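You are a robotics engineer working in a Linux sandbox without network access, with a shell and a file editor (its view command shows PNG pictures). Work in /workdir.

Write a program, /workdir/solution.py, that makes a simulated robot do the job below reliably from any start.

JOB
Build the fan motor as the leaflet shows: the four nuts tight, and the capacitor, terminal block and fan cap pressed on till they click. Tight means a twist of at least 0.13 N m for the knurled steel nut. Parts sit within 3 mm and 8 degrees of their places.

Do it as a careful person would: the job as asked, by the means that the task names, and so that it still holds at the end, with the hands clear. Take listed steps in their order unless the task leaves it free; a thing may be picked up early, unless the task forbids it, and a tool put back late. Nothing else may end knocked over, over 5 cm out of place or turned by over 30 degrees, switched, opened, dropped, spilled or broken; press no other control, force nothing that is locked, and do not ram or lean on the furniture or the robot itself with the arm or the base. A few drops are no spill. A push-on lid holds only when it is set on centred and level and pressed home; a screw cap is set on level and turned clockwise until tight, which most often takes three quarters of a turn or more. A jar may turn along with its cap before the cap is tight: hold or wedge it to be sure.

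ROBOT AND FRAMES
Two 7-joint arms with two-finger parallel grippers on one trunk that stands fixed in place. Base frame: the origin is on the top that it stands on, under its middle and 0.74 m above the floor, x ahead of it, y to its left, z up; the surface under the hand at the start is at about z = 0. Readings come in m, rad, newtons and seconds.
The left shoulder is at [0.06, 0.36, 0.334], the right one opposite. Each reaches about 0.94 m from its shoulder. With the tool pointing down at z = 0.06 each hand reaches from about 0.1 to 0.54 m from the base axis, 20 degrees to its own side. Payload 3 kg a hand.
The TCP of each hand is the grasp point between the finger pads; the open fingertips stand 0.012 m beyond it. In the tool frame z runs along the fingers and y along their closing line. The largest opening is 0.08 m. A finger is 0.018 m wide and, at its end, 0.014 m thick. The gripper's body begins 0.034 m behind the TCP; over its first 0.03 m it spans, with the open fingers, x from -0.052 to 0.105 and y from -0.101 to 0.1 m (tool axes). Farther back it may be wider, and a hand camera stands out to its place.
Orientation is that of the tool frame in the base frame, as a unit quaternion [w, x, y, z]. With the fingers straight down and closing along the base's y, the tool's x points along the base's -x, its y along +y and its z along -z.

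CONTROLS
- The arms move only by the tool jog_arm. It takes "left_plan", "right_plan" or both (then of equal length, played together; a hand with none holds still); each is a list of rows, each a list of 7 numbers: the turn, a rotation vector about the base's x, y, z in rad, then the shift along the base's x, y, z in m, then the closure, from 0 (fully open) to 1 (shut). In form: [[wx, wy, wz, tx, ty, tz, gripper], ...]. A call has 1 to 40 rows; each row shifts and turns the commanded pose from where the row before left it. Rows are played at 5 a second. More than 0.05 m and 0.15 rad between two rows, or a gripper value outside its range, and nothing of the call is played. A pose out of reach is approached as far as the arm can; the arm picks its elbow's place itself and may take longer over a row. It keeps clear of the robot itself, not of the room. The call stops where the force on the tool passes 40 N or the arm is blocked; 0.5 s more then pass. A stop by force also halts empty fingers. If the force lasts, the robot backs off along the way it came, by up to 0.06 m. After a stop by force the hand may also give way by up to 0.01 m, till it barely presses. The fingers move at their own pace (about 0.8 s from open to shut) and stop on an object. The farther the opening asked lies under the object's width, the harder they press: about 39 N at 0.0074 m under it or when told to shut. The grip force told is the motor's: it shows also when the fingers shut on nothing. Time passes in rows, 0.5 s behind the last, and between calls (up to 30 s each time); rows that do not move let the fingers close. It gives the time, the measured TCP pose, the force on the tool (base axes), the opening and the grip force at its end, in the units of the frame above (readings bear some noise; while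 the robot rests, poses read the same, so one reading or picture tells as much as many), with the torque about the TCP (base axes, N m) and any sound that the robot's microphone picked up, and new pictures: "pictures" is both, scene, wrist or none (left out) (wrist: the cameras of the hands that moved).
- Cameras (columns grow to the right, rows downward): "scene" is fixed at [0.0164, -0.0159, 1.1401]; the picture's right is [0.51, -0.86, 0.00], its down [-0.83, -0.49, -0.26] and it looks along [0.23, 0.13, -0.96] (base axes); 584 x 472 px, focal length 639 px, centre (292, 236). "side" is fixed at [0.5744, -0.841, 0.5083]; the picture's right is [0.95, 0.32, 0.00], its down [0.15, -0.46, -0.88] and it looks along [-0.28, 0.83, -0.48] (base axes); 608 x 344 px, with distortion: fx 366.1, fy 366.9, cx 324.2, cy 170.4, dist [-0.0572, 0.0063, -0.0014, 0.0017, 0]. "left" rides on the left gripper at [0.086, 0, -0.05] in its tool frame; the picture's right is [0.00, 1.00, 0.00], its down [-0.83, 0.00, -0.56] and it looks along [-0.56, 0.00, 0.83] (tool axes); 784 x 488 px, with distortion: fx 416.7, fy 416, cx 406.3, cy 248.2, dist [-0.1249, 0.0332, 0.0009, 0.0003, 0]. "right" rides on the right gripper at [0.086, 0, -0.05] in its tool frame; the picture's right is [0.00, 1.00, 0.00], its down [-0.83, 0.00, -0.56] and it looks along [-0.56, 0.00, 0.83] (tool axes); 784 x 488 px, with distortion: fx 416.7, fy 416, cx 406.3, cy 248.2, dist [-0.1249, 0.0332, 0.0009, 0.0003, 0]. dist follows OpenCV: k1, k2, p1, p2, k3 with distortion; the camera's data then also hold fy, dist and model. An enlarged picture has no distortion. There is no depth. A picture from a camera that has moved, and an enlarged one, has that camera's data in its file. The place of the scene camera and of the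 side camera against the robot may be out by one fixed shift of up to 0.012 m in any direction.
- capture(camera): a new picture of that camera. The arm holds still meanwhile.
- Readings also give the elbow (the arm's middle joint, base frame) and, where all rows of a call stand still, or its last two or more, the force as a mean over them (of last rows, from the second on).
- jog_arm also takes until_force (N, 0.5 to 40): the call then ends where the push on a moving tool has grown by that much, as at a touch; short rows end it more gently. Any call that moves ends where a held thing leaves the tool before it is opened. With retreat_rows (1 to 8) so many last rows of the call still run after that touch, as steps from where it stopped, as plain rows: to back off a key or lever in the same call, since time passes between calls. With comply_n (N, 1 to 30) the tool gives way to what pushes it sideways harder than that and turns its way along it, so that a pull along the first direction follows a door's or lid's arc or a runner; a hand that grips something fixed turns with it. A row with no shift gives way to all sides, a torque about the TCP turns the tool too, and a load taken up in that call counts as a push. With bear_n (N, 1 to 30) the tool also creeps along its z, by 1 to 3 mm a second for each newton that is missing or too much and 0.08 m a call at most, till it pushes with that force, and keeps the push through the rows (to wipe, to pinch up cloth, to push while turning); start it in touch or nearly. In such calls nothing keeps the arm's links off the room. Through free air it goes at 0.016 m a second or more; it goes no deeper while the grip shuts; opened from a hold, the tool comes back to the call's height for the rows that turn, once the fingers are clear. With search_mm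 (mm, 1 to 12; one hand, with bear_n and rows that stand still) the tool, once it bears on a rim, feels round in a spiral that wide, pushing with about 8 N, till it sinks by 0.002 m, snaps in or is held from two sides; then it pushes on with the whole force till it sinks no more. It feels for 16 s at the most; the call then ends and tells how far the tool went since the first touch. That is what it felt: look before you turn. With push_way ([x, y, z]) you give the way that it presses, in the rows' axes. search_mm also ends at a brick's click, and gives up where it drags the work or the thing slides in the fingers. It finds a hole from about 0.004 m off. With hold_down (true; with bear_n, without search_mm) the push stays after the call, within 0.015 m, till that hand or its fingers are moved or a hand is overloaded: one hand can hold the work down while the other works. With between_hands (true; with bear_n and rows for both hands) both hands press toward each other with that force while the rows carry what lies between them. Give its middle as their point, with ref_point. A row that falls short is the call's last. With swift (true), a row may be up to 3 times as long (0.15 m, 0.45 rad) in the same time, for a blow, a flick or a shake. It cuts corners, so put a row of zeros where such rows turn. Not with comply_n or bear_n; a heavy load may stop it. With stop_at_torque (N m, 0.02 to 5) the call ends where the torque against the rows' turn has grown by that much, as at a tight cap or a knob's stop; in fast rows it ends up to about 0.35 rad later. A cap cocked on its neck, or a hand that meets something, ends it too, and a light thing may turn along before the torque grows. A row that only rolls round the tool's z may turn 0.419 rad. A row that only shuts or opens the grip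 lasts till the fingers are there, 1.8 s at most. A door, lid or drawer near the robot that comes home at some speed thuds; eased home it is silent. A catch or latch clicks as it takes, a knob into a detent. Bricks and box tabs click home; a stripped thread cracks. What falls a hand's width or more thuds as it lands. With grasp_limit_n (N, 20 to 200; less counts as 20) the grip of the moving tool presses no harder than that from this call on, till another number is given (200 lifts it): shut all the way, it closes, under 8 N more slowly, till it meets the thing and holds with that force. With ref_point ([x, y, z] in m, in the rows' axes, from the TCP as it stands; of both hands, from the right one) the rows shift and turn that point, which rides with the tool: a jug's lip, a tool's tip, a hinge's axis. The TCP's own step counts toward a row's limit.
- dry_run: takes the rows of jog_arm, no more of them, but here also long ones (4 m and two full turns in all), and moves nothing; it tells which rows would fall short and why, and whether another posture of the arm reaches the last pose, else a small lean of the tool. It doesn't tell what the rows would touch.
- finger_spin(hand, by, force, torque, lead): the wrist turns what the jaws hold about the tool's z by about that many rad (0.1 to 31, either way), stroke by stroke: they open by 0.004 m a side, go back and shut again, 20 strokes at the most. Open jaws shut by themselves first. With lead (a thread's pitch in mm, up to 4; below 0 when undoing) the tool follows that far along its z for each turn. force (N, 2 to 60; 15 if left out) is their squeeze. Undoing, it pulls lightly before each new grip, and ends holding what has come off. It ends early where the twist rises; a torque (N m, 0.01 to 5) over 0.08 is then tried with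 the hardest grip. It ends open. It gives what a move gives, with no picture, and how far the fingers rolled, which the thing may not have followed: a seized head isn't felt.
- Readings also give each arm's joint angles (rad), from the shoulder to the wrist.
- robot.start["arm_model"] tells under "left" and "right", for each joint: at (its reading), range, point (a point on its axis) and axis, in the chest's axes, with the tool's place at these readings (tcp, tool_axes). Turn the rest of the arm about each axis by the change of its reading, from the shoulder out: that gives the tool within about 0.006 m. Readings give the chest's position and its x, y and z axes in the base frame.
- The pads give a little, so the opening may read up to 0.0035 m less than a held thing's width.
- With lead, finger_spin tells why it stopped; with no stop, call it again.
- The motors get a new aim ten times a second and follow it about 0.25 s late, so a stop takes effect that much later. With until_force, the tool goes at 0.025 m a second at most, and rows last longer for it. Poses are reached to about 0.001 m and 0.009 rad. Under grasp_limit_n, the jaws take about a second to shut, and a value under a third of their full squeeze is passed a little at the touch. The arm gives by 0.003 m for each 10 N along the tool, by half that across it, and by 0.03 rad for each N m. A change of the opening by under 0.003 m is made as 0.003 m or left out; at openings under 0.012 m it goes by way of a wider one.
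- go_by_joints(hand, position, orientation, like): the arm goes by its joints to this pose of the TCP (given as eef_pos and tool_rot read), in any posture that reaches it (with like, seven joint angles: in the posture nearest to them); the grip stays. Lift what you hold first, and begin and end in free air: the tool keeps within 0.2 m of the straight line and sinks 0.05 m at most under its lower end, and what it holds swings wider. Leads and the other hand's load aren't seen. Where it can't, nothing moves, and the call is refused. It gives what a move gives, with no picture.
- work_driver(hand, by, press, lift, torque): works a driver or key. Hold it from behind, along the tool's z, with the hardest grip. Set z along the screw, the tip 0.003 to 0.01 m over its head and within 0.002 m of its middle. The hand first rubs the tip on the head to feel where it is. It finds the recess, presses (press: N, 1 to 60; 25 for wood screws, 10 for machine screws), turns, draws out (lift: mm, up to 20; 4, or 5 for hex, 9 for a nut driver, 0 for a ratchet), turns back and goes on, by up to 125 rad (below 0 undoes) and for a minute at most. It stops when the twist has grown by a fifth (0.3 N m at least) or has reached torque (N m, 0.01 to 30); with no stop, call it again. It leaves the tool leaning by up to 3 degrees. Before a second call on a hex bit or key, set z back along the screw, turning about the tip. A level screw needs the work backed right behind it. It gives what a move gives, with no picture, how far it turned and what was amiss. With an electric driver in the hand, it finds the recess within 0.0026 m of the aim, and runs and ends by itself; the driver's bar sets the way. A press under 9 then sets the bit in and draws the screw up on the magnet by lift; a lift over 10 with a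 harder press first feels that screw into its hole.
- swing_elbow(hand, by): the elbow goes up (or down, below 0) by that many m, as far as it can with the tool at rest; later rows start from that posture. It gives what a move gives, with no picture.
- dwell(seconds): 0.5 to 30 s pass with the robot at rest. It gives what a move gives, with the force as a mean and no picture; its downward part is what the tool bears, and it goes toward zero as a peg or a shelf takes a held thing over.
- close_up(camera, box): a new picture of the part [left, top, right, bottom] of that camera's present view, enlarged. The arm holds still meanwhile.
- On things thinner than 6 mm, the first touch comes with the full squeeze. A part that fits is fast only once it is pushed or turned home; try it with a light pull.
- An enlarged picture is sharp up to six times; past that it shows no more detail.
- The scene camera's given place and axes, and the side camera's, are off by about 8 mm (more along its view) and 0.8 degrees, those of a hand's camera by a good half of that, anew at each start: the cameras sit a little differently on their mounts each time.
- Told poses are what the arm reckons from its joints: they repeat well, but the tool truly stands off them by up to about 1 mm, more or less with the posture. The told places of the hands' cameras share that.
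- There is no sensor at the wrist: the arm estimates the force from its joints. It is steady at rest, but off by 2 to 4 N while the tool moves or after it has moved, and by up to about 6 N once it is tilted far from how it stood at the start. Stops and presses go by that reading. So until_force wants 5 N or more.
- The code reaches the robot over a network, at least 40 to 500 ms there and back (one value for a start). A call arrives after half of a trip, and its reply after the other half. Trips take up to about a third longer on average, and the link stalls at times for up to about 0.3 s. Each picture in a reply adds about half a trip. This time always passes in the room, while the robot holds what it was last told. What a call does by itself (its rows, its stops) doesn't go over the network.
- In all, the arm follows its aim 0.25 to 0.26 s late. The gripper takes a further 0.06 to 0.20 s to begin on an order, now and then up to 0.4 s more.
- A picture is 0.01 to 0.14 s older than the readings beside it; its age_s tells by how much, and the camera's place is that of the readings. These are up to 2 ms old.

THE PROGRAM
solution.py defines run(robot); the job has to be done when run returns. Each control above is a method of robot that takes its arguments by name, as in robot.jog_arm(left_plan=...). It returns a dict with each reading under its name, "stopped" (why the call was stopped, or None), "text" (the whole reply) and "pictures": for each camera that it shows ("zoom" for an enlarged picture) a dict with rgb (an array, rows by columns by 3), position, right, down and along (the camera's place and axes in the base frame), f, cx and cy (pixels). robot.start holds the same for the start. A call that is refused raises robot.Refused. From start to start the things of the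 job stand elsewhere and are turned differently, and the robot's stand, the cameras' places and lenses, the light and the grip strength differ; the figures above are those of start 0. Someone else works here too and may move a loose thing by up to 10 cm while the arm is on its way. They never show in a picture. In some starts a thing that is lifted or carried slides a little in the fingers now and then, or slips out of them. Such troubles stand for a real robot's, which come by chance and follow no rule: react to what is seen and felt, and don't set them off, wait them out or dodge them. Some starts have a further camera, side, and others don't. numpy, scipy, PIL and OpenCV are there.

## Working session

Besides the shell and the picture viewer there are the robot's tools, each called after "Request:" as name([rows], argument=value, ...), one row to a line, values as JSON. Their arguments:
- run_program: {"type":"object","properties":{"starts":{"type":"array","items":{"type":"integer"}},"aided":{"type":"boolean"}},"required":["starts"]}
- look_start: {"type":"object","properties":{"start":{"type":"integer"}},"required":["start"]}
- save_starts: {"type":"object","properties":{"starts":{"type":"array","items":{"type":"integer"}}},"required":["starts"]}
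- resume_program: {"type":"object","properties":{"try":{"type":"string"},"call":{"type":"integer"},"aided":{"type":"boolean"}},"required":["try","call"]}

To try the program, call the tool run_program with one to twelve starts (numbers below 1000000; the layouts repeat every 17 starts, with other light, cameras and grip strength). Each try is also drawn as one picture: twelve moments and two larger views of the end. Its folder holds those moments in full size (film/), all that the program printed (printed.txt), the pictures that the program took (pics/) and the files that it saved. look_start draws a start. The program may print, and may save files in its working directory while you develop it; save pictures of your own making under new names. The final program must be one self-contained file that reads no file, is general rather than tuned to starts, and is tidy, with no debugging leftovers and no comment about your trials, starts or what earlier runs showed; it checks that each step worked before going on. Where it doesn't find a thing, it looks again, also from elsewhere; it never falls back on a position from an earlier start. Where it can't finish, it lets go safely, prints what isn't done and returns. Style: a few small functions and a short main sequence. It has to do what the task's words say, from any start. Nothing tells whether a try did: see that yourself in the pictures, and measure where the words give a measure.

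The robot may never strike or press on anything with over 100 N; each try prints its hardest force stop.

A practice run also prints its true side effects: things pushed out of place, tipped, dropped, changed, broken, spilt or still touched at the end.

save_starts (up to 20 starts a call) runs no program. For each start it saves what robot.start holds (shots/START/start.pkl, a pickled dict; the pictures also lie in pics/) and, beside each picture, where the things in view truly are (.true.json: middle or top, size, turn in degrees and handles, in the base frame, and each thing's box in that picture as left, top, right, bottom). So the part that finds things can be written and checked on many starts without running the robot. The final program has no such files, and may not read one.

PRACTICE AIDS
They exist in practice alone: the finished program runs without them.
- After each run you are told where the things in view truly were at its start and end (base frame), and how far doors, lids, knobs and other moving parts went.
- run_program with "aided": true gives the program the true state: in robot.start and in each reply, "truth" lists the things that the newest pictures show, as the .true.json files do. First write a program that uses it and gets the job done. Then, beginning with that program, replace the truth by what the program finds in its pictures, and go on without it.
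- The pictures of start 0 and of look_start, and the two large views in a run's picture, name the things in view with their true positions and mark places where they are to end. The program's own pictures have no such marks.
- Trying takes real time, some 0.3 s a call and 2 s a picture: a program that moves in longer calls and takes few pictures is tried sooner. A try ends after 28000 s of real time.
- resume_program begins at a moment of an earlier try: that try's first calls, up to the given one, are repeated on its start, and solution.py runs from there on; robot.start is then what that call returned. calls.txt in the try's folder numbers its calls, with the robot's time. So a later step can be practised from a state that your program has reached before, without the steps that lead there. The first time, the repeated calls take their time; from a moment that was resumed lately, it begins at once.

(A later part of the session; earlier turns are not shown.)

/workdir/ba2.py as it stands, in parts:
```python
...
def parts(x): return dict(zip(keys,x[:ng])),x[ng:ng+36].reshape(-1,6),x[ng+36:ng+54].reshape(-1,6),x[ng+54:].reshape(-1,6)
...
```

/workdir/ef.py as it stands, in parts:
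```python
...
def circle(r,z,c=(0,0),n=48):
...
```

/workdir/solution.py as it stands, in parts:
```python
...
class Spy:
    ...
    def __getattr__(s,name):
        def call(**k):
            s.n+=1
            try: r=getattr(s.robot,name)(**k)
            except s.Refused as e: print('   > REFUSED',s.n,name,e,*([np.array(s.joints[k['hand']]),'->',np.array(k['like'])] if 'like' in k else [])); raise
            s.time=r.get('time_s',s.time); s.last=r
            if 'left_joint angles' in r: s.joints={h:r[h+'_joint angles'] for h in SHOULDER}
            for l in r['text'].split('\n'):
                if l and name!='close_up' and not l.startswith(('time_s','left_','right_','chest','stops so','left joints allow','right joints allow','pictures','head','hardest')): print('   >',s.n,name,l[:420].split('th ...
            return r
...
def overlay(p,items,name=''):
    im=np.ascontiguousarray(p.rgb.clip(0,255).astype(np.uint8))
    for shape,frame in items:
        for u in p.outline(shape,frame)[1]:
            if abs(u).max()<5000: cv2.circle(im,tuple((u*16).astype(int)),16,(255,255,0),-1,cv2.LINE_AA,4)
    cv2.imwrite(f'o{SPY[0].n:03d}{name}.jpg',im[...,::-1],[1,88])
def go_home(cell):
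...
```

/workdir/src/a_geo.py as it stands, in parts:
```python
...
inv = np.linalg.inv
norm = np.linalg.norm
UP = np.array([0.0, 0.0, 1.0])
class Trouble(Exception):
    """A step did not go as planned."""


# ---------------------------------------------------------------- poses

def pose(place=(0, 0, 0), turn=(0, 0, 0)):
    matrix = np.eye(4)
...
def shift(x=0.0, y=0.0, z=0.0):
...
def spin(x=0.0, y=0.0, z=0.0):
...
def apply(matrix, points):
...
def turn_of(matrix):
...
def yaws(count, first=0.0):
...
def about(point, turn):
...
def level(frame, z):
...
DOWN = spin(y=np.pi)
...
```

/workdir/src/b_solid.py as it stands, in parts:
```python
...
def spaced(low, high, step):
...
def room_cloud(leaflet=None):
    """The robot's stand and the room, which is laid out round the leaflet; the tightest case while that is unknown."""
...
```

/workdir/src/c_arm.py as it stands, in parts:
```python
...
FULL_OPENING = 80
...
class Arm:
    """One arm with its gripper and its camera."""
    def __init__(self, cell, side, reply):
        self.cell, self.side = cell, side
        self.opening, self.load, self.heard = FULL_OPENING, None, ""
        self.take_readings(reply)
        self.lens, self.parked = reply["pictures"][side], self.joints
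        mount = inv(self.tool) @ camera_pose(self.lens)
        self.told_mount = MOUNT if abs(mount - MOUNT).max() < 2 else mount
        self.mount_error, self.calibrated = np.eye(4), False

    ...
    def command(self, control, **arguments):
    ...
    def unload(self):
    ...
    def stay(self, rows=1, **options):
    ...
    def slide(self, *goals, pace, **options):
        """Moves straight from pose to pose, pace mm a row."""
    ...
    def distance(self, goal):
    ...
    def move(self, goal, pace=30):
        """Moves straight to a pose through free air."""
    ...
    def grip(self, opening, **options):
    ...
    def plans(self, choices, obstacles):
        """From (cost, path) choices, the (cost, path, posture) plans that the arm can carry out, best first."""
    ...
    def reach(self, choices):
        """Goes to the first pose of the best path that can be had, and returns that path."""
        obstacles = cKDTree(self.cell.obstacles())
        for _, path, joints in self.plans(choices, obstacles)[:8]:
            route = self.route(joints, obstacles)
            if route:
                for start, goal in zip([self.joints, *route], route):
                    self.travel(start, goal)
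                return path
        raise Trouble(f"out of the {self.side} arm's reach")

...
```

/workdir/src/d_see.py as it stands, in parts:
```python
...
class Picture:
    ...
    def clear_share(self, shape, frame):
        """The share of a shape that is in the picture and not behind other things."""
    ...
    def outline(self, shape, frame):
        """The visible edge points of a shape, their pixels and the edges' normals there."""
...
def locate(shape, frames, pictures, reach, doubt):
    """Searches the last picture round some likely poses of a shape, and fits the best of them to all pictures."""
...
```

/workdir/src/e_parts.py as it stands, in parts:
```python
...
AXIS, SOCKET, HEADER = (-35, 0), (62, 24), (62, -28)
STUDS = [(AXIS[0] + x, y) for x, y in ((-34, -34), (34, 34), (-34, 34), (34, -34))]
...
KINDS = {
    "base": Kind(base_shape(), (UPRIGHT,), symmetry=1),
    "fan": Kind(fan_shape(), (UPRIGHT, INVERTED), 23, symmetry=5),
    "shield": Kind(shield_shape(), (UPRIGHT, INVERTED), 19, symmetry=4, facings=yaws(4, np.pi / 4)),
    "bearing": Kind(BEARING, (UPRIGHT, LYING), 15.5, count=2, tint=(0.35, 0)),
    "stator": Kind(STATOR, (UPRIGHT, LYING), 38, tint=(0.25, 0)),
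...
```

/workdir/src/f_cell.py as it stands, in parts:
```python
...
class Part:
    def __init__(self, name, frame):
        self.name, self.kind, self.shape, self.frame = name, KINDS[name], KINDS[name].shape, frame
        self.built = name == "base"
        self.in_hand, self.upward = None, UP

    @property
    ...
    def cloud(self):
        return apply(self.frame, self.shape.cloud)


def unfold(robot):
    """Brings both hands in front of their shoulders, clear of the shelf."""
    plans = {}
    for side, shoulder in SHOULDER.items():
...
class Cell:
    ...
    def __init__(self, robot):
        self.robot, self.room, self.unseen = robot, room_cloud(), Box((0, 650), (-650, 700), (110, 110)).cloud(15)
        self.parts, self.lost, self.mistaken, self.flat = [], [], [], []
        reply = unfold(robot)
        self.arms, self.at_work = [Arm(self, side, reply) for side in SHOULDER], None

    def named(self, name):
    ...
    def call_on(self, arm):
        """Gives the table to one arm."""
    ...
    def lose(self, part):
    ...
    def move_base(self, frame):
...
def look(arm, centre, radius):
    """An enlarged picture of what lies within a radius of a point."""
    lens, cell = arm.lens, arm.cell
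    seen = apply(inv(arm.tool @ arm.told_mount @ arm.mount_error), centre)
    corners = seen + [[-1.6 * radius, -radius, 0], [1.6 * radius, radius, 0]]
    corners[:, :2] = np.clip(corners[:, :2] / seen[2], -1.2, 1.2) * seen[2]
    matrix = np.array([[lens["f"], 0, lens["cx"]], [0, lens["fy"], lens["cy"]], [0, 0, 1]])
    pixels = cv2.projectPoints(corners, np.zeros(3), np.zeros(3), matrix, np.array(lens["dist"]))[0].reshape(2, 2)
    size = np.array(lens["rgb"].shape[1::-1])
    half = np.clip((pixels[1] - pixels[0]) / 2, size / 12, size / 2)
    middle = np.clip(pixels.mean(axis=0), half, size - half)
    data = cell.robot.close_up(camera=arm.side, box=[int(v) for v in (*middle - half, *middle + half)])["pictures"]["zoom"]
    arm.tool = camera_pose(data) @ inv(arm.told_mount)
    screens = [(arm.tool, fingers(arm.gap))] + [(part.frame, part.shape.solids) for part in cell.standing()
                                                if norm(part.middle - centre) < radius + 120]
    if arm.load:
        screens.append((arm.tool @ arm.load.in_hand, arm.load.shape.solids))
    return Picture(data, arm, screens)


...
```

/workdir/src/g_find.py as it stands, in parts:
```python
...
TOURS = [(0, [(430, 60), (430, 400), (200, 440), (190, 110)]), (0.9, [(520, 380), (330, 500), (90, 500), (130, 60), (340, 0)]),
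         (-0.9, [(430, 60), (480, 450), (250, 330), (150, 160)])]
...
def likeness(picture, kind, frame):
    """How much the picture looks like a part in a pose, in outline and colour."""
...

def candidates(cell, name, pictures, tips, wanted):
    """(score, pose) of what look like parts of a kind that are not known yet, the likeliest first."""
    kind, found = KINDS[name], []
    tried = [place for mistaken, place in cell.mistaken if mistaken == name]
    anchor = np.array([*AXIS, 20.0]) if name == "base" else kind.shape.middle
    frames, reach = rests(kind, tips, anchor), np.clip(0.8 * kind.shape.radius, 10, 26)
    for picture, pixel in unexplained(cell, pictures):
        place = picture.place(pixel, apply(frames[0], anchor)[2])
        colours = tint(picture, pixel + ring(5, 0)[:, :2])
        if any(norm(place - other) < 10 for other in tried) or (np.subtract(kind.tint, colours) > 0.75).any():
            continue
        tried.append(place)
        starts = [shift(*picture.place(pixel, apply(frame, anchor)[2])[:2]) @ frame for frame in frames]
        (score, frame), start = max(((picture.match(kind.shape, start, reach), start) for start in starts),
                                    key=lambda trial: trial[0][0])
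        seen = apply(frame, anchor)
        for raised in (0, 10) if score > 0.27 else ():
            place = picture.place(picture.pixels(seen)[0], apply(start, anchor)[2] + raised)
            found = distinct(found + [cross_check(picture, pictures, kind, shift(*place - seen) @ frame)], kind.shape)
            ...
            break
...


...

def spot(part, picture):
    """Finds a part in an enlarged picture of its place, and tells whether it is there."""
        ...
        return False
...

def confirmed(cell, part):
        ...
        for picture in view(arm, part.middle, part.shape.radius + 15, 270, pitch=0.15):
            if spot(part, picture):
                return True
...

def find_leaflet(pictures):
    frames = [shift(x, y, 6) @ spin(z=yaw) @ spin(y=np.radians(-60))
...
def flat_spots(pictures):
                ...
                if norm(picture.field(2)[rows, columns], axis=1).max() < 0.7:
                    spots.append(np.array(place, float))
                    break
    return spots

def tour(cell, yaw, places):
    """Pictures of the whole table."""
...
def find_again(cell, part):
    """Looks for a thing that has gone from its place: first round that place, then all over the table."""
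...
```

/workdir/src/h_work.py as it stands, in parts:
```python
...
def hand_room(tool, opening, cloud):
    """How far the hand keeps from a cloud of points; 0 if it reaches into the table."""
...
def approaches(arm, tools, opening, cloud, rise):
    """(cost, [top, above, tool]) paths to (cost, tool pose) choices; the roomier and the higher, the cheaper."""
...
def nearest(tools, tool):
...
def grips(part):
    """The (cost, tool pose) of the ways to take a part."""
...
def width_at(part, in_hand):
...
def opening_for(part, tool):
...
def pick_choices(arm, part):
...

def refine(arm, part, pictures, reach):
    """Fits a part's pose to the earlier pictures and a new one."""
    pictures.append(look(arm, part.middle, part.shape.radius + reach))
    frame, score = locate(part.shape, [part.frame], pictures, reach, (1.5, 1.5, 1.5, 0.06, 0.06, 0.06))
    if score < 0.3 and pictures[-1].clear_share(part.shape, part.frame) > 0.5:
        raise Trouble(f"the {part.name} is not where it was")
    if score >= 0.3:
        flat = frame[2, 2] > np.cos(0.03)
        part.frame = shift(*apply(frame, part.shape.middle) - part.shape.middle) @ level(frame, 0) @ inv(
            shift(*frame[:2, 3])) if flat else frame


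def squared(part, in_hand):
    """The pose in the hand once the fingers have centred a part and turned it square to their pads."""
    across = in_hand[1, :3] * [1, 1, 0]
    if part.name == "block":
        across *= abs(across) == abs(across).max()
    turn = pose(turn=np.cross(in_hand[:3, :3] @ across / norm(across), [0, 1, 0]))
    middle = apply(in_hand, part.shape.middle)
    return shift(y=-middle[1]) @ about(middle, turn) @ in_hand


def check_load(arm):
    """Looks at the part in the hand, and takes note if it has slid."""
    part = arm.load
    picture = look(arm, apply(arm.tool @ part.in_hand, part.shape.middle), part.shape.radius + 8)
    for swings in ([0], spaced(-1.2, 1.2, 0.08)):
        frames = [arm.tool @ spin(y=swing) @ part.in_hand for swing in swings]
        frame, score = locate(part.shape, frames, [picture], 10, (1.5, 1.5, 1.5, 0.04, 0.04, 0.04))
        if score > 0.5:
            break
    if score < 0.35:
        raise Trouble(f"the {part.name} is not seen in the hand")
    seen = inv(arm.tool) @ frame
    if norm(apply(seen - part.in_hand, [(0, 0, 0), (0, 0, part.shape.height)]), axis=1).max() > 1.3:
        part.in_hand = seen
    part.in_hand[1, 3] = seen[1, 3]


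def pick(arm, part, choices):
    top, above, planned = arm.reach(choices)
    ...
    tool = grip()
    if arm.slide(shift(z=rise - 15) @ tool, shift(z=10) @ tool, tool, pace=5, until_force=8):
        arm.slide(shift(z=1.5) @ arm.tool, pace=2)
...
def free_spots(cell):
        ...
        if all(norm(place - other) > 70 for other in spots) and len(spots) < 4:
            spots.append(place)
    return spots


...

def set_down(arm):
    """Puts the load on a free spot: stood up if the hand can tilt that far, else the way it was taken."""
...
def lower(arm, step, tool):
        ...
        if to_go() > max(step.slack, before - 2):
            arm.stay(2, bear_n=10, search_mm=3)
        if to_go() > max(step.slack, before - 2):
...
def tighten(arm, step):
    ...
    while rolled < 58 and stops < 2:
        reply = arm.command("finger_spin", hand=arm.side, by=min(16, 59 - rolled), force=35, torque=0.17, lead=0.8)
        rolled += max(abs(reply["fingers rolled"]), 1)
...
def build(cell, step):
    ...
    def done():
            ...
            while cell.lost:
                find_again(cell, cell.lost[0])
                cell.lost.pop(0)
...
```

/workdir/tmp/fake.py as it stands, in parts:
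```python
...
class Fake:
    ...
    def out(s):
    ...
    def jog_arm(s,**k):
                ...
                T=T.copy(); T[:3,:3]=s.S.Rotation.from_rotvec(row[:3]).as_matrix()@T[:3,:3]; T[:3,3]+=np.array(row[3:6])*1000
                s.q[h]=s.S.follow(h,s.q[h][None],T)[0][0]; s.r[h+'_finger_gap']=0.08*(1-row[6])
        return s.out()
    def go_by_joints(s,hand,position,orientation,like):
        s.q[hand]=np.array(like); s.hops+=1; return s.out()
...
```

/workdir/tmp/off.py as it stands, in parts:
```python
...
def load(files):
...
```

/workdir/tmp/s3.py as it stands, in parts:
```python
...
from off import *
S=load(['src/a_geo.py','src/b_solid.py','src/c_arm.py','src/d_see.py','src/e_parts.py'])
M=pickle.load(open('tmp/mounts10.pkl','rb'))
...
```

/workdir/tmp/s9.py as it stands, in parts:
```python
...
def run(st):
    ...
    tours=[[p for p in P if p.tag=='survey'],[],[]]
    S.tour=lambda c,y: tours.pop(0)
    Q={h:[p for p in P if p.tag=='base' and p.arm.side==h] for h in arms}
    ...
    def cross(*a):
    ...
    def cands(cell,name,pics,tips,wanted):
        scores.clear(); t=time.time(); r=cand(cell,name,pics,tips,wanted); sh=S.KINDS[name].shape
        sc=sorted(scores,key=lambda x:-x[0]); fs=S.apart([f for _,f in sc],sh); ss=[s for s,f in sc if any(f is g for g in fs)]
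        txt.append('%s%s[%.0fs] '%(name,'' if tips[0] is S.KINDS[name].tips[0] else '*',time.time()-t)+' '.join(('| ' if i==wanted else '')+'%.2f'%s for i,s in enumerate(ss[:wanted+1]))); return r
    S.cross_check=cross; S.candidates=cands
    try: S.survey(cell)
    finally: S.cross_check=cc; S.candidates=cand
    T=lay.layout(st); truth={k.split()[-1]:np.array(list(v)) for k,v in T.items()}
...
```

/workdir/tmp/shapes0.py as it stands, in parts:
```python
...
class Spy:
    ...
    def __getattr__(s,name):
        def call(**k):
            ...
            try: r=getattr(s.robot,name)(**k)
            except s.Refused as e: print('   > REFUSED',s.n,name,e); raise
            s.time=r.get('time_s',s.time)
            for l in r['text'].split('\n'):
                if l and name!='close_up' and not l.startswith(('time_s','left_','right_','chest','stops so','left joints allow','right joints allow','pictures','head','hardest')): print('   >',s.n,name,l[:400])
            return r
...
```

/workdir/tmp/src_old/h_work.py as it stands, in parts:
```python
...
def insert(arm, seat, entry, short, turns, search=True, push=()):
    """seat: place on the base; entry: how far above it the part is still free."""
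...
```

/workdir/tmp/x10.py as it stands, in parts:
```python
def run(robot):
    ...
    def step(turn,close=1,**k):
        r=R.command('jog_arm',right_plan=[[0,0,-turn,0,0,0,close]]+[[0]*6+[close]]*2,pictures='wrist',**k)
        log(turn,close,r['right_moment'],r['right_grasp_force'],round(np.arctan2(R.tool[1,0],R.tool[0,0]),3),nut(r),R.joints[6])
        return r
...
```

```bash
cd /workdir; python3 - <<'EOF'
def sub(p,old,new):
    s=open(p).read(); assert old in s,(p,old); open(p,'w').write(s.replace(old,new))
sub('src/a_geo.py','''    """A step did not go as planned."""
''','''    """A step did not go as planned."""


class OutOfReach(Trouble):
    """An arm has no free way to a pose."""
''')
sub('src/c_arm.py','raise Trouble(f"out of the','raise OutOfReach(f"out of the')
sub('src/f_cell.py','''        self.in_hand, self.upward = None, UP
''','''        self.in_hand, self.upward, self.attempts = None, UP, 0
''')
sub('src/f_cell.py','''        return apply(self.frame, self.shape.cloud)
''','''        return apply(self.frame, self.shape.cloud)

    def stand(self, upward):
        """Takes it that one of the part's directions points straight up."""
        self.frame = about(self.middle, pose(turn=np.cross(self.frame[:3, :3] @ upward, UP))) @ self.frame
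''')
sub('src/f_cell.py','''self.parts, self.lost, self.mistaken, self.flat = [], [], [], []''','''self.parts, self.lost, self.mistaken, self.flat, self.done = [], [], [], [], []''')
sub('src/g_find.py','''                    spots.append(np.array(place, float))
                    break
    return spots''','''                    spots.append(place)
                    break
    return np.reshape(spots, (-1, 3))''')
sub('src/g_find.py','''def spot(part, picture):''','''def recognise(part, picture):''')
sub('src/g_find.py','''if spot(part, picture):''','''if recognise(part, picture):''')
s=open('src/h_work.py').read()
head=s[:s.index("def refine(")]
s=head+'''def refine(arm, part, pictures, reach):
    """Fits a part's pose to the earlier pictures and a new one."""
    pictures.append(look(arm, part.middle, part.shape.radius + reach))
    frame, score = locate(part.shape, [part.frame], pictures, reach, (1.5, 1.5, 1.5, 0.06, 0.06, 0.06))
    if score > 0.3:
        part.frame = frame
    elif pictures[-1].clear_share(part.shape, part.frame) > 0.5:
        raise Trouble(f"the {part.name} is not where it was")
    if part.frame[2, 2] > np.cos(0.03):
        part.stand(UP)


def aim(arm, tools, planned, opening, part):
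    """Of some tool poses the one that was planned for, provided that it is still near that and has room."""
    tool = nearest(tools, planned)
    if norm(turn_of(tool @ inv(planned))) > 0.25 or hand_room(tool, opening, arm.cell.obstacles(part)) <= 0:
        raise Trouble(f"the {part.name} needs another approach")
    return tool


def close_on(arm, part):
    """Grips a part; the fingers centre it and turn it square to their pads."""
    in_hand = inv(arm.tool) @ part.frame
    across, middle = in_hand[1, :3] * [1, 1, 0], apply(in_hand, part.shape.middle)
    if part.name == "block":
        across *= abs(across) == abs(across).max()
    turn = pose(turn=np.cross(in_hand[:3, :3] @ across / norm(across), [0, 1, 0]))
    in_hand = shift(y=-middle[1]) @ about(middle, turn) @ in_hand
    arm.grip(0, grasp_limit_n=40)
    if abs(arm.gap + 1 - width_at(part, in_hand)) > 4:
        raise Trouble(f"the fingers missed the {part.name}")
    to_camera = np.cross(UP, arm.tool[:3, 1]) @ part.frame[:3, :3]
    part.upward = UP if part.frame[2, 2] > -0.7 else to_camera / norm(to_camera)
    part.in_hand, part.attempts, arm.load = in_hand, 0, part


def pick(arm, part, path):
    top, above, planned = path
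    rise, pictures = above[2, 3] - planned[2, 3], [look(arm, part.middle, part.shape.radius + 15)]
    if not recognise(part, pictures[0]):
        arm.cell.lose(part)
        raise Trouble(f"the {part.name} is gone from its place")
    arm.opening = opening_for(part, planned)
    arm.move(shift(z=rise) @ aim(arm, [tool for _, tool in grips(part)], planned, arm.opening, part))
    refine(arm, part, pictures, 5)
    tool = aim(arm, [tool for _, tool in grips(part)], planned, arm.opening, part)
    if arm.slide(shift(z=rise - 15) @ tool, tool, pace=5, until_force=8):
        arm.slide(shift(z=1.5) @ arm.tool, pace=2)
    if arm.distance(tool) > 8:
        raise Trouble(f"the fingers met something on the way to the {part.name}")
    refine(arm, part, pictures, 3)
    close_on(arm, part)
    arm.move(shift(z=rise) @ tool, 10)
    arm.move(top)


def check_load(arm):
    """Looks at the part in the hand, and takes note if it has slid."""
    part = arm.load
    picture = look(arm, apply(arm.tool @ part.in_hand, part.shape.middle), part.shape.radius + 8)
    for swings in ([0], spaced(-1.2, 1.2, 0.08)):
        frames = [arm.tool @ spin(y=swing) @ part.in_hand for swing in swings]
        frame, score = locate(part.shape, frames, [picture], 10, (1.5, 1.5, 1.5, 0.04, 0.04, 0.04))
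        if score > 0.5:
            break
    if score < 0.35:
        raise Trouble(f"the {part.name} is not seen in the hand")
    seen = inv(arm.tool) @ frame
    if norm(apply(seen - part.in_hand, [(0, 0, 0), (0, 0, part.shape.height)]), axis=1).max() > 1.5:
        part.in_hand = seen
    part.in_hand[1, 3] = seen[1, 3]


def free_spots(cell):
    """A few flat places with room round them, near the middle of the table."""
    room = cKDTree(cell.obstacles()).query(cell.flat)[0]
    costs = norm(cell.flat - [240, -20, 3], axis=1) / 100 - np.minimum(room, 110) / 40
    spots = []
    for place in cell.flat[np.argsort(costs)]:
        if all(norm(place - other) > 70 for other in spots):
            spots.append(place)
    return spots[:4]


def resting_tools(part, place, upward):
    """The (cost, tool pose) with which a held part rests on a place, one of its directions up or nearly so."""
    up, tools = part.in_hand[:3, :3] @ upward, []
    tilt = np.arctan2(up[0], -up[2])
    slacks = (0, 0.1, 0.2) if part.shape.height < 25 and tilt > 0.6 else (0,)
    for slack, yaw in itertools.product(slacks, yaws(12)):
        tool = shift(*place[:2]) @ yaw @ spin(y=slack - tilt) @ spin(x=np.pi)
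        tools.append((2 * slack, shift(z=-apply(tool @ part.in_hand, part.shape.cloud)[:, 2].min()) @ tool))
    return tools


def set_down(arm):
    """Puts the load on a free spot: stood up if the hand can tilt that far, else the way it was taken."""
    cell, part = arm.cell, arm.load
    cloud, spots = cell.obstacles(), free_spots(cell)
    for upward in (part.upward, part.frame[2, :3]):
        tools = [(cost + rank / 2, tool) for rank, place in enumerate(spots)
                 for cost, tool in resting_tools(part, place, upward)]
        choices = approaches(arm, tools, arm.gap + 16, cloud, 50)
        if arm.plans(choices, cKDTree(cloud)):
            break
    top, above, planned = arm.reach(choices)
    arm.move(above)
    check_load(arm)
    tool = aim(arm, [tool for _, tool in resting_tools(part, planned[:3, 3], upward)], planned, arm.gap, part)
    arm.move(shift(z=12) @ tool, 15)
    arm.slide(shift(z=-2) @ tool, pace=1, until_force=6)
    arm.unload().stand(upward)
    arm.grip(arm.gap + 16)
    arm.move(above, 10)
    arm.opening = FULL_OPENING
    arm.move(top)


def withdraw(arm):
    """Gets the hand back up into free air, letting go of what is stuck."""
    for attempt in range(4):
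        try:
            if attempt == 2 and arm.load and arm.distance(arm.cell.base.frame) < 160:
                arm.unload()
            if not arm.load:
                arm.grip(max(arm.gap + 6, arm.opening))
            if arm.tool[2, 3] > 165 or not arm.slide(shift(z=170 - arm.tool[2, 3]) @ arm.tool, pace=5, until_force=12):
                break
        except Trouble:
            continue
    if not arm.load:
        arm.grip(FULL_OPENING)


# ---------------------------------------------------------------- fitting

def seated(cell, step, in_hand):
    """The tool poses at which the hand stops with a part."""
    seat = cell.base.frame @ shift(z=step.short) @ step.seat
    return [seat @ turn @ inv(in_hand) for turn in yaws(KINDS[step.name].symmetry or 24)]


def seat_choices(arm, step, part, in_hand):
    tools = [(0, tool) for tool in seated(arm.cell, step, in_hand)]
    return approaches(arm, tools, width_at(part, in_hand) + 3, arm.cell.obstacles(part), step.entry + 15)


def check_base(arm, pictures):
    """Fits the base's pose to the earlier pictures and a new one."""
    base = arm.cell.base
    pictures.append(look(arm, base.middle - 20 * UP, 85))
    frame, score = locate(base.shape, [level(base.frame, 0)], pictures, 6, (1, 1, 0.4, 0.002, 0.002, 0.01))
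    if score < 0.2 and len(pictures) == 1:
        arm.cell.lose(base)
        raise Trouble("the base has been moved")
    arm.cell.move_base(frame)


def lower(arm, step, tool):
    """Lowers the load into its place, feeling for the opening where it catches."""
    def to_go():
        return arm.tool[2, 3] - tool[2, 3]

    arm.slide(shift(z=step.entry + 1) @ tool, shift(z=-1) @ tool, pace=2, until_force=7)
    for _ in range(4):
        stuck_at = max(step.slack, to_go() - 2)
        if to_go() > step.slack:
            arm.stay(3, bear_n=8)
        if to_go() > stuck_at:
            arm.stay(2, bear_n=10, search_mm=3)
        if not step.slack < to_go() <= stuck_at:
            break
        arm.slide(shift(z=-to_go() - 1) @ arm.tool, pace=2, until_force=7)
    if to_go() > step.slack:
        raise Trouble(f"the {step.name} does not go in")


def let_go(arm, step, play=4):
    part, seat = arm.unload(), arm.cell.base.frame @ step.seat
    part.frame, part.built = seat @ spin(z=np.arctan2(*(inv(seat) @ part.frame)[1::-1, 0])), True
    arm.cell.done.append(step)
    arm.grip(arm.gap + play)


def press(arm, step):
    """Presses harder and harder till the part clicks."""
    for force in (12, 17, 22, 27, 30, None):
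        if "snap" in arm.heard or "click" in arm.heard:
            return let_go(arm, step)
        if force:
            arm.stay(5, bear_n=force)
    raise Trouble(f"the {step.name} did not click")


def spin_down(arm, least):
    """Spins a nut till it has stopped twice, after a least turn; the hardest grip gives it the last twist."""
    rolled, stops = 0, 0
    while rolled < least + 24 and stops < 2:
        reply = arm.command("finger_spin", hand=arm.side, by=min(16, least + 25 - rolled), force=35, torque=0.17, lead=0.8)
        rolled += max(abs(reply["fingers rolled"]), 1)
        stops = stops + 1 if reply["stopped"] and rolled > least else 0
    arm.command("finger_spin", hand=arm.side, by=2, force=60, torque=0.3)


def screw(arm, step):
    """Lets go of a nut on its stud, sets the hand straight over it and spins it down."""
    place = apply(arm.tool @ arm.load.in_hand, arm.load.kind.grip * UP)
    tool = pose(place, np.cross(UP, arm.tool[:3, 2])) @ shift(*-arm.tool[:3, 3]) @ arm.tool
    let_go(arm, step, 8)
    if arm.distance(tool) > 1.2 or arm.tool[2, 2] > -np.cos(0.03):
        arm.slide(shift(z=3) @ tool, tool, pace=2)
    spin_down(arm, 34)


def proud(arm, part):
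    """How far a built part is seen to stand over its place, its tilt counted in."""
    picture = look(arm, part.middle + 4 * UP, part.shape.radius + 10)
    doubt = (0.4, 0.4, 3, 0.04, 0.04, 0.04)
    frame, score = max((fit(part.shape, shift(z=z) @ part.frame, [picture], doubt, (12, 8, 5, 3, 2, 2))
                        for z in range(0, 13, 2)), key=lambda trial: trial[1])
    change = inv(part.frame) @ frame
    return (score > 0.5) * (change[2, 3] + 15 * np.hypot(*change[:2, 2]))


def mend(arm, part, height):
    """Spins a nut on, or pushes another part home with the fingertips, if it stands proud by so much."""
    above = arm.tool
    over = shift(*part.frame[:3, 3] - above[:3, 3]) @ above
    if part.name == "nut":
        arm.slide(shift(z=part.kind.grip + height) @ over, pace=5, until_force=8)
        spin_down(arm, 7 * height)
    else:
        arm.grip(9)
        arm.slide(shift(z=part.shape.height + 11) @ over, pace=2, until_force=7)
        arm.stay(2, bear_n=10, search_mm=2)
    arm.move(above, 10)


def install(arm, step):
    cell, part, pictures = arm.cell, arm.load, []
    part.attempts += 1
    top, _, planned = arm.reach(seat_choices(arm, step, part, part.in_hand))
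    for last in (False, True):
        check_load(arm)
        check_base(arm, pictures)
        tool = aim(arm, seated(cell, step, part.in_hand), planned, arm.gap, part)
        if not last:
            arm.move(shift(z=step.entry + 8) @ tool)
    arm.heard = ""
    lower(arm, step, tool)
    step.finish(arm, step)
    arm.move(shift(z=max(part.shape.height - part.kind.grip, 0) + 45) @ arm.tool, 10)
    for _ in range(2):
        height = proud(arm, part)
        if height < 2.2:
            break
        mend(arm, part, height)
    arm.opening = FULL_OPENING
    arm.move(shift(z=max(top[2, 3] - arm.tool[2, 3], 10)) @ arm.tool)


def take_part(cell, step):
    """Picks up a part for a step with the arm for which picking and fitting are easiest."""
    options, obstacles = [], cKDTree(cell.obstacles())
    loose = [part for part in cell.named(step.name) if not part.built]
    for arm in cell.arms:
        in_hand = inv(shift(z=loose[0].kind.grip) @ loose[0].kind.facings[0] @ DOWN)
        fitting = [plan[0] for plan in arm.plans(seat_choices(arm, step, loose[0], in_hand), obstacles)] + [8]
        for part in loose:
            choices = pick_choices(arm, part)
            cost = (part.frame[2, 2] > 0.7) * fitting[0] + 0.4 * (arm is not cell.at_work)
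            options += [(cost + plan[0], arm, part, choices) for plan in arm.plans(choices, obstacles)[:1]]
    for _, arm, part, choices in sorted(options, key=lambda option: option[0]):
        try:
            cell.call_on(arm)
            path = arm.reach(choices)
        except OutOfReach:
            continue
        return pick(arm, part, path)
    raise Trouble(f"the {step.name} is out of reach")


def advance(cell, step):
    """Takes a part, and fits it if it is held well for that; else sets it down to be taken anew."""
    if not cell.at_work.load:
        take_part(cell, step)
    arm, part = cell.at_work, cell.at_work.load
    if (part.in_hand[2, 2] < -0.93 and part.attempts < 3
            and arm.plans(seat_choices(arm, step, part, part.in_hand), cKDTree(cell.obstacles()))):
        install(arm, step)
    else:
        set_down(arm)


def build(cell, step):
    """Carries out one step, with new attempts where something goes amiss."""
    reason = f"the {step.name} could not be brought to its place"
    for _ in range(14):
        while cell.lost:
            find_again(cell, cell.lost.pop(0))
        try:
            advance(cell, step)
        except (Trouble, cell.robot.Refused) as trouble:
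            reason = str(trouble)
            withdraw(cell.at_work)
        if step in cell.done:
            return
    raise Trouble(reason)


def stand_clear(cell):
    arm = cell.at_work or cell.arms[0]
    for action in [set_down] * bool(arm.load) + [withdraw, Arm.rest]:
        try:
            action(arm)
        except (Trouble, cell.robot.Refused) as trouble:
            print(f"While standing clear: {trouble}.")


# ---------------------------------------------------------------- the job

@dataclass(eq=False)
class Step:
    name: str
    place: tuple               # of the part's bottom on the base
    entry: float               # how far over the hand's stop the part is still free
    finish: object = let_go
    short: float = 0           # how far short of the place the hand stops
    slack: float = 1.5         # how much higher it may stop, the finish doing the rest
    yaw: float = 0

    @property
    def seat(self):
        return shift(*self.place) @ spin(z=self.yaw)


STEPS = [
    Step("bearing", (*AXIS, 17), 7.5, short=8.5),
    Step("stator", (*AXIS, 18), 20),
    Step("rotor", (*AXIS, 15), 48),
    *[Step("sleeve", (*stud, 12), 70) for stud in STUDS],
    Step("shield", (*AXIS, 68), 50, yaw=np.pi / 4),
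    Step("bearing", (*AXIS, 79), 35.5, short=3.5),
    *[Step("nut", (*stud, 73), 5, screw, short=5) for stud in STUDS],
    Step("block", (*HEADER, 14.8), 8, press, slack=5),
    Step("capacitor", (*SOCKET, 12), 12.5, press, slack=9),
    Step("fan", (*AXIS, 94), 25),
    Step("cap", (*AXIS, 109.5), 9, press, slack=4),
]


def run(robot):
    cell = Cell(robot)
    try:
        survey(cell)
        for step in STEPS:
            build(cell, step)
        print("The fan motor is built.")
    except (Trouble, robot.Refused) as trouble:
        print(f"Stopped: {trouble}. Not fitted: {', '.join(step.name for step in STEPS if step not in cell.done)}.")
    stand_clear(cell)
'''
open('src/h_work.py','w').write(s)
EOF
cp tmp/dev.py tmp/src_old/dev.py
cat > tmp/dev.py <<'EOF'


# ================================================================ dev layer
import pickle,time,sys,traceback
np.set_printoptions(precision=2,suppress=True,linewidth=200)
def vec(M): return np.r_[M[:3,3],turn_of(M)*1000]
SPY=[]; LOG=[]; SUMMARY=[]; OVERLAYS=True
def log(*a):
    if not LOG: LOG.append(open('log.txt','w'))
    print(f'[{SPY[0].n} {SPY[0].time:.0f}s cpu{time.process_time():.0f}]' if SPY else '',*[round(float(x),2) if isinstance(x,(float,np.floating)) else x for x in a],file=LOG[0],flush=True)
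class Spy:
    def __init__(s,robot): s.robot=robot; s.start=robot.start; s.Refused=robot.Refused; s.n=0; s.time=0; s.last={}; SPY[:]=[s]
    def __getattr__(s,name):
        def call(**k):
            s.n+=1
            try: r=getattr(s.robot,name)(**k)
            except s.Refused as e: log('   > REFUSED',name,str(e)[:200]); raise
            s.time=r.get('time_s',s.time)
            if name!='close_up':
                s.last=r; opts={a:b for a,b in k.items() if a in('until_force','bear_n','search_mm','by','force','torque')}
                for l in r['text'].split('\n'):
                    if l and not l.startswith(('time_s','left_','right_','chest','stops so','left joints allow','right joints allow','pictures','head','hardest')): log('   >',name,opts or '',l[:330].split('the force on the tool changed')[0])
            return r
        return call
def overlay(p,items,name=''):
    if not OVERLAYS: return
    im=np.ascontiguousarray(p.rgb.clip(0,255).astype(np.uint8))
    for shape,frame in items:
        for u in p.outline(shape,frame)[1]:
            if abs(u).max()<5000: cv2.circle(im,tuple((u*16).astype(int)),16,(255,255,0),-1,cv2.LINE_AA,4)
    cv2.imwrite(f'o{SPY[0].n:03d}{name}.jpg',im[...,::-1],[1,80])
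def name_of(shape): return next((n for n,k in KINDS.items() if k.shape is shape),'?')
def after(name,hook=None,before=None):
    f=globals()[name]
    def g(*a,**k):
        token=before(*a,**k) if before else None
        r=f(*a,**k)
        if hook: hook(r,token,*a,**k)
        return r
    globals()[name]=g
def force(arm): return np.array(SPY[0].last.get(arm.side+'_wrist_force',[0,0,0]))
def h_locate(r,t,shape,frames,pictures,reach,doubt):
    p=pictures[-1]; n=name_of(shape); who=sys._getframe(2).f_code.co_name; near=nearest(frames,r[0]) if len(frames)<2 else None
    log('  see',who,n,'fit',r[1],'like',likeness(p,KINDS[n],r[0]),'clear',p.clear_share(shape,r[0]),vec(r[0]),*(['d',(apply(r[0]-near,shape.middle))] if near is not None else []))
    overlay(p,[(shape,r[0])],'_'+n)
after('locate',h_locate)
def h_load(r,t,arm): log('  held',arm.load.name,'gap',arm.gap,vec(inv(DOWN)@t),'change',vec(arm.load.in_hand@inv(t)))
after('check_load',h_load,lambda arm:arm.load.in_hand.copy())
after('close_on',lambda r,t,arm,part: log('  gripped',part.name,arm.gap,'want',width_at(part,part.in_hand),'N',SPY[0].last.get(arm.side+'_grasp_force'),force(arm)))
after('pick',before=lambda arm,part,path: log('PICK',arm.side,part.name,part.middle,'top',path[0][:3,3],'tool',vec(path[2]),arm.joints))
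after('set_down',lambda r,t,arm: log('  set down',t.middle,t.frame[2,:3]),lambda arm:(log('SET',arm.side),arm.load)[1])
after('install',before=lambda arm,step: log('INSTALL',arm.side,step.name,step.place))
after('lower',lambda r,t,arm,step,tool: log('  lowered',(arm.tool-tool)[:3,3],force(arm),arm.joints,repr(arm.heard)))
after('let_go',lambda r,t,arm,step,play=4: log('  let go',arm.gap,force(arm),repr(arm.heard)))
for s_ in STEPS:
    if s_.finish.__name__=='let_go': s_.finish=let_go
after('calibrate',lambda r,t,arm: log('CAL',arm.side,arm.calibrated,vec(arm.mount_error),vec(arm.cell.base.frame)))
after('candidates',lambda r,t,cell,name,*a: log('  cand',name,*[f'{s:.2f}@{apply(f,KINDS[name].shape.middle).round()}' for s,f in r[:6]]))
after('find_again',before=lambda cell,part: log('FIND',part.name,part.middle))
after('find_leaflet',lambda r,t,p: log('leaflet',None if r is None else vec(r)))
after('mend',before=lambda arm,part,h:(log('MEND',part.name,h),SUMMARY.append(f'{SPY[0].n}: mend {part.name} {h:.1f}')))
after('view',lambda r,t,arm,centre,*a,**k: r or log('  no view',arm.side,centre))
_fit=fit
def proud(arm,part,_proud=proud):
    global fit
    seen=[]
    def fit(*a): r=_fit(*a); seen.append((r[1],r[0],a[2][0])); return r
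    try: h=_proud(arm,part)
    finally: fit=_fit
    s,f,p=max(seen,key=lambda x:x[0]); log('  proud',part.name,h,'fit',s,'like',likeness(p,part.kind,f),'clear',p.clear_share(part.shape,f),vec(inv(part.frame)@f)); overlay(p,[(part.shape,f)],'_built_'+part.name)
    return h
def _trouble(self,*a):
    Exception.__init__(self,*a); log('TROUBLE',*a,'in',*[f.name for f in traceback.extract_stack()[-6:-1] if f.name!='g'])
    if not isinstance(self,OutOfReach): SUMMARY.append(f'{SPY[0].n}: {str(a[0])[:60]}')
Trouble.__init__=_trouble
def _cmd(self,control,_c=Arm.command,**k):
    r=_c(self,control,**k)
    if 'bear_n' in k or control=='finger_spin' or ('until_force' in k and r['stopped']): log('     at',self.tool[:3,3],force(self),r.get(self.side+'_moment'),'gap',self.gap)
    return r
Arm.command=_cmd
def save_state(cell,step):
    st=dict(parts=[(p.name,p.frame,p.built) for p in cell.parts],room=cell.room.astype(np.float32),flat=cell.flat,done=len(cell.done),at_work=cell.at_work.side,
            arms={a.side:(a.told_mount,a.mount_error,a.parked) for a in cell.arms})
    if cell.done: st['room']=None
    pickle.dump(st,open(f'state{SPY[0].n:03d}_{len(cell.done)}{step.name}.pkl','wb')); log('STEP',len(cell.done),step.name)
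after('build',before=save_state)
RESUME=None
def resumed(robot):
    import glob,os
    global unfold
    st=pickle.load(open(RESUME,'rb')); SPY[0].n=int(RESUME.split('state')[-1][:3])
    def unfold(r): return r.jog_arm(left_plan=[[0]*7],right_plan=[[0]*7],pictures='wrist')
    cell=_Cell(robot); cell.room=pickle.load(open(glob.glob(os.path.dirname(RESUME)+'/state*_0bearing.pkl')[0],'rb'))['room'].astype(float)
    cell.flat,cell.unseen,cell.done=st['flat'],np.zeros((0,3)),STEPS[:st['done']]
    for k,f,b in st['parts']: p=Part(k,f); p.built=b; cell.parts.append(p)
    for a in cell.arms:
        a.told_mount,a.mount_error,a.parked=st['arms'][a.side]; a.calibrated=True
        if a.side==st['at_work']: cell.at_work=a
    return cell
_run,_Cell=run,Cell
def run(robot):
    global Cell,survey,build
    if RESUME:
        Cell=resumed; survey=lambda cell:None; b=build; build=lambda cell,step: step in cell.done or b(cell,step)
    try: _run(Spy(robot))
    except Exception: log(traceback.format_exc()); print(traceback.format_exc()[-700:])
    print('calls',SPY[0].n,'cpu',round(time.process_time()),'|','; '.join(SUMMARY)[:900])
EOF
cat > tmp/f.py <<'EOF'
import sys,os; sys.path.insert(0,'/workdir/tmp')
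from off import *
from fake import Fake
import lay,time
os.chdir('/workdir')
for st in map(int,sys.argv[1:]):
    S=load(['src/'+f for f in sorted(os.listdir('src'))]+['tmp/dev.py'])
    r=Fake(S,st); F=pickle.load(open(f'tmp/found{st}.pkl','rb')); os.makedirs(f'/tmp/fake{st}',exist_ok=True); S.LOG.append(open(f'/tmp/fake{st}/log.txt','w'))
    S.OVERLAYS=False; S.locate=lambda shape,frames,*a: (frames[0],1.0); S.recognise=lambda *a: True; S.proud=lambda *a: 0; S.pickle=types.SimpleNamespace(dump=lambda *a:0); S.open=lambda *a:None
    def survey(cell):
        r.cell=cell; cell.room=S.room_cloud()
        S.tour(cell,*S.TOURS[0]); cell.room=F['room']
        cell.parts=[S.Part(n,f) for n,f in F['parts']]; cell.flat=np.array(F['flat']); cell.unseen=np.zeros((0,3))
        for p in cell.parts:
            if p.frame[2,2]>.99: p.stand(S.UP)
    S.survey=survey
    def close_on(arm,part,f=S.close_on): r.width=S.width_at(part,S.inv(arm.tool)@part.frame)/1000; f(arm,part)
    S.close_on=close_on
    t=time.time(); print(st,end=' '); S.run(r); print('   hops',r.hops,'%.0fs'%(time.time()-t),flush=True)
EOF
python3 - <<'EOF'
p='/workdir/tmp/fake.py'; s=open(p).read()
s=s.replace("s.r[h+'_finger_gap']=0.08*(1-row[6])","s.r[h+'_finger_gap']=0.08*(1-row[6]) or s.width")
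s=s.replace("        return s.out()\n    def go_by","        return dict(s.out(),heard='snap' if 'bear_n' in k else '')\n    def finger_spin(s,by,**k): return {**s.out(),'fingers rolled':by}\n    def go_by")
open(p,'w').write(s)
EOF
sed -i 's/    S.tour=lambda c,y: tours.pop(0)/    S.tour=lambda c,y,p: tours.pop(0); S.confirmed=lambda c,p: (txt.append("CONFIRM"),True)[1]/' tmp/s9.py
python3 - <<'EOF'
p='/workdir/tmp/s9.py'; s=open(p).read()
a=s.index("        sc=sorted(scores"); b=s.index("        txt.append('%s%s")
s=s[:a]+"        ss=[x for x,f in r]\n"+s[b:]
s=s.replace("    try: S.survey(cell)\n","    cell.mistaken=[]; cell.flat=[]\n    try: S.survey(cell)\n    except S.Trouble as e: print(e)\n")
open(p,'w').write(s)
EOF
(OMP_NUM_THREADS=1 timeout 560 python3 tmp/s9.py 5 12 0 1 3 > tmp/a.txt 2>&1 &) ; OMP_NUM_THREADS=1 timeout 560 python3 tmp/s9.py 7 15 4 9 13 > tmp/b.txt 2>&1; sleep 5; cat tmp/a.txt tmp/b.txt
```

```text
5 68s missing [] flat 128 far [] 
     base[4s] 0.71; fan[1s] 0.87; shield[2s] 0.82; bearing[1s] 0.94 0.94 | 0.54; stator[5s] 0.69 | 0.47; sleeve[4s] 0.86 0.83 0.76 0.76 | 0.46; stand[3s] 0.78; cap[2s] 0.85; block[3s] 0.75 | 0.37; nut[5s] 0.82 0.80 0.76 0.68 | 0.40; capacitor[21s] 0.73 | 0.50; rotor[6s] 0.65
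12 58s missing [] flat 239 far [] 
     base[4s] 0.68; fan[1s] 0.86; shield[1s] 0.81; bearing[2s] 0.93 0.92 | 0.61; stator[3s] 0.47; CONFIRM; sleeve[4s] 0.85 0.84 0.79 0.76 | 0.36; stand[3s] 0.76; cap[2s] 0.68 | 0.40; block[3s] 0.67 | 0.42; nut[2s] 0.84 0.83 0.80 0.77; capacitor[19s] 0.68 | 0.44; rotor[4s] 0.46; CONFIRM
0 59s missing [] flat 217 far [] 
     base[6s] 0.69; fan[1s] 0.89 | 0.47; shield[2s] 0.84; bearing[2s] 0.94 0.93 | 0.59; stator[3s] 0.52; CONFIRM; sleeve[4s] 0.85 0.85 0.84 0.84; stand[2s] 0.78; cap[1s] 0.86; block[2s] 0.77; nut[2s] 0.82 0.81 0.78 0.76 | 0.51; capacitor[18s] 0.75 | 0.49; rotor[3s] 0.51 | 0.45; CONFIRM
1 59s missing [] flat 97 far [('sleeve', 6)] 
     base[4s] 0.70; fan[2s] 0.88 | 0.50; shield[1s] 0.86; bearing[1s] 0.95 0.94; stator[5s] 0.66; sleeve[5s] 0.86 0.84 0.79 0.68 | 0.39; stand[3s] 0.80 | 0.39; cap[1s] 0.88; block[3s] 0.67; nut[3s] 0.81 0.77 0.69 0.60 | 0.36; CONFIRM; capacitor[16s] 0.72; rotor[3s] 0.56 | 0.40; CONFIRM
3 72s missing [] flat 144 far [] 
     base[9s] 0.56; fan[1s] 0.86; shield[1s] 0.82; bearing[2s] 0.91 0.91 | 0.65; stator[5s] 0.67 | 0.55; sleeve[3s] 0.84 0.83 0.80 0.79 | 0.50; stand[4s] 0.77 | 0.46; cap[1s] 0.87; block[2s] 0.76; nut[5s] 0.87 0.85 0.81 0.75 | 0.39; capacitor[20s] 0.69; rotor[6s] 0.58; CONFIRM
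7 53s missing [] flat 211 far [] 
     base[6s] 0.63; fan[1s] 0.80; shield[2s] 0.71; bearing[1s] 0.93 0.92 | 0.62; stator[5s] 0.66 | 0.42; sleeve[3s] 0.85 0.85 0.83 0.82 | 0.37; stand[2s] 0.82; cap[1s] 0.72; block[2s] 0.65; nut[2s] 0.86 0.83 0.79 0.72 | 0.36; capacitor[14s] 0.57; CONFIRM; rotor[3s] 0.50; CONFIRM
15 53s missing [] flat 244 far [('sleeve', 60), ('sleeve', 120), ('nut', 382), ('nut', 183)] 
     base[15s] 0.57 | 0.38; fan[1s] 0.84; shield[2s] 0.81 | 0.39; bearing[1s] 0.93 0.93 | 0.55; stator[2s] 0.60; CONFIRM; sleeve[3s] 0.86 0.84 0.83 0.82 | 0.42; stand[3s] 0.79 | 0.40; cap[1s] 0.64; block[3s] 0.65 | 0.38; nut[4s] 0.83 0.81 0.81 0.46 | 0.38; CONFIRM; capacitor[3s] 0.75; rotor[3s] 0.36; CONFIRM
4 82s missing [] flat 84 far [('bearing', 9), ('sleeve', 6), ('nut', 6)] 
     base[7s] 0.67 | 0.54; fan[1s] 0.86; shield[1s] 0.85; bearing[1s] 0.95 0.95 | 0.65; stator[6s] 0.69 | 0.44; sleeve[7s] 0.86 0.84 0.68 0.67 | 0.38; stand[3s] 0.80 | 0.36; cap[2s] 0.87; block[2s] 0.54; CONFIRM; nut[7s] 0.86 0.83 0.76 0.68 | 0.39; capacitor[26s] 0.67 | 0.45; rotor[7s] 0.61; CONFIRM
9 76s missing [] flat 156 far [('sleeve', 6)] 
     base[7s] 0.70; fan[1s] 0.86; shield[2s] 0.86; bearing[1s] 0.94 0.92 | 0.59; stator[4s] 0.60; CONFIRM; sleeve[5s] 0.82 0.80 0.80 0.62; CONFIRM; stand[3s] 0.81; cap[2s] 0.86; block[3s] 0.53; CONFIRM; nut[5s] 0.87 0.84 0.83 0.66 | 0.39; capacitor[22s] 0.62; rotor[8s] 0.63 | 0.41
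13 71s missing [] flat 199 far [] 
     base[4s] 0.68; fan[1s] 0.85; shield[2s] 0.83; bearing[2s] 0.94 0.93 | 0.53; stator[5s] 0.59; CONFIRM; sleeve[7s] 0.82 0.81 0.78 0.75; stand[6s] 0.78 | 0.40; cap[1s] 0.86; block[3s] 0.57; CONFIRM; nut[5s] 0.83 0.82 0.78 0.74 | 0.38; capacitor[18s] 0.70; rotor[4s] 0.64 | 0.46
```

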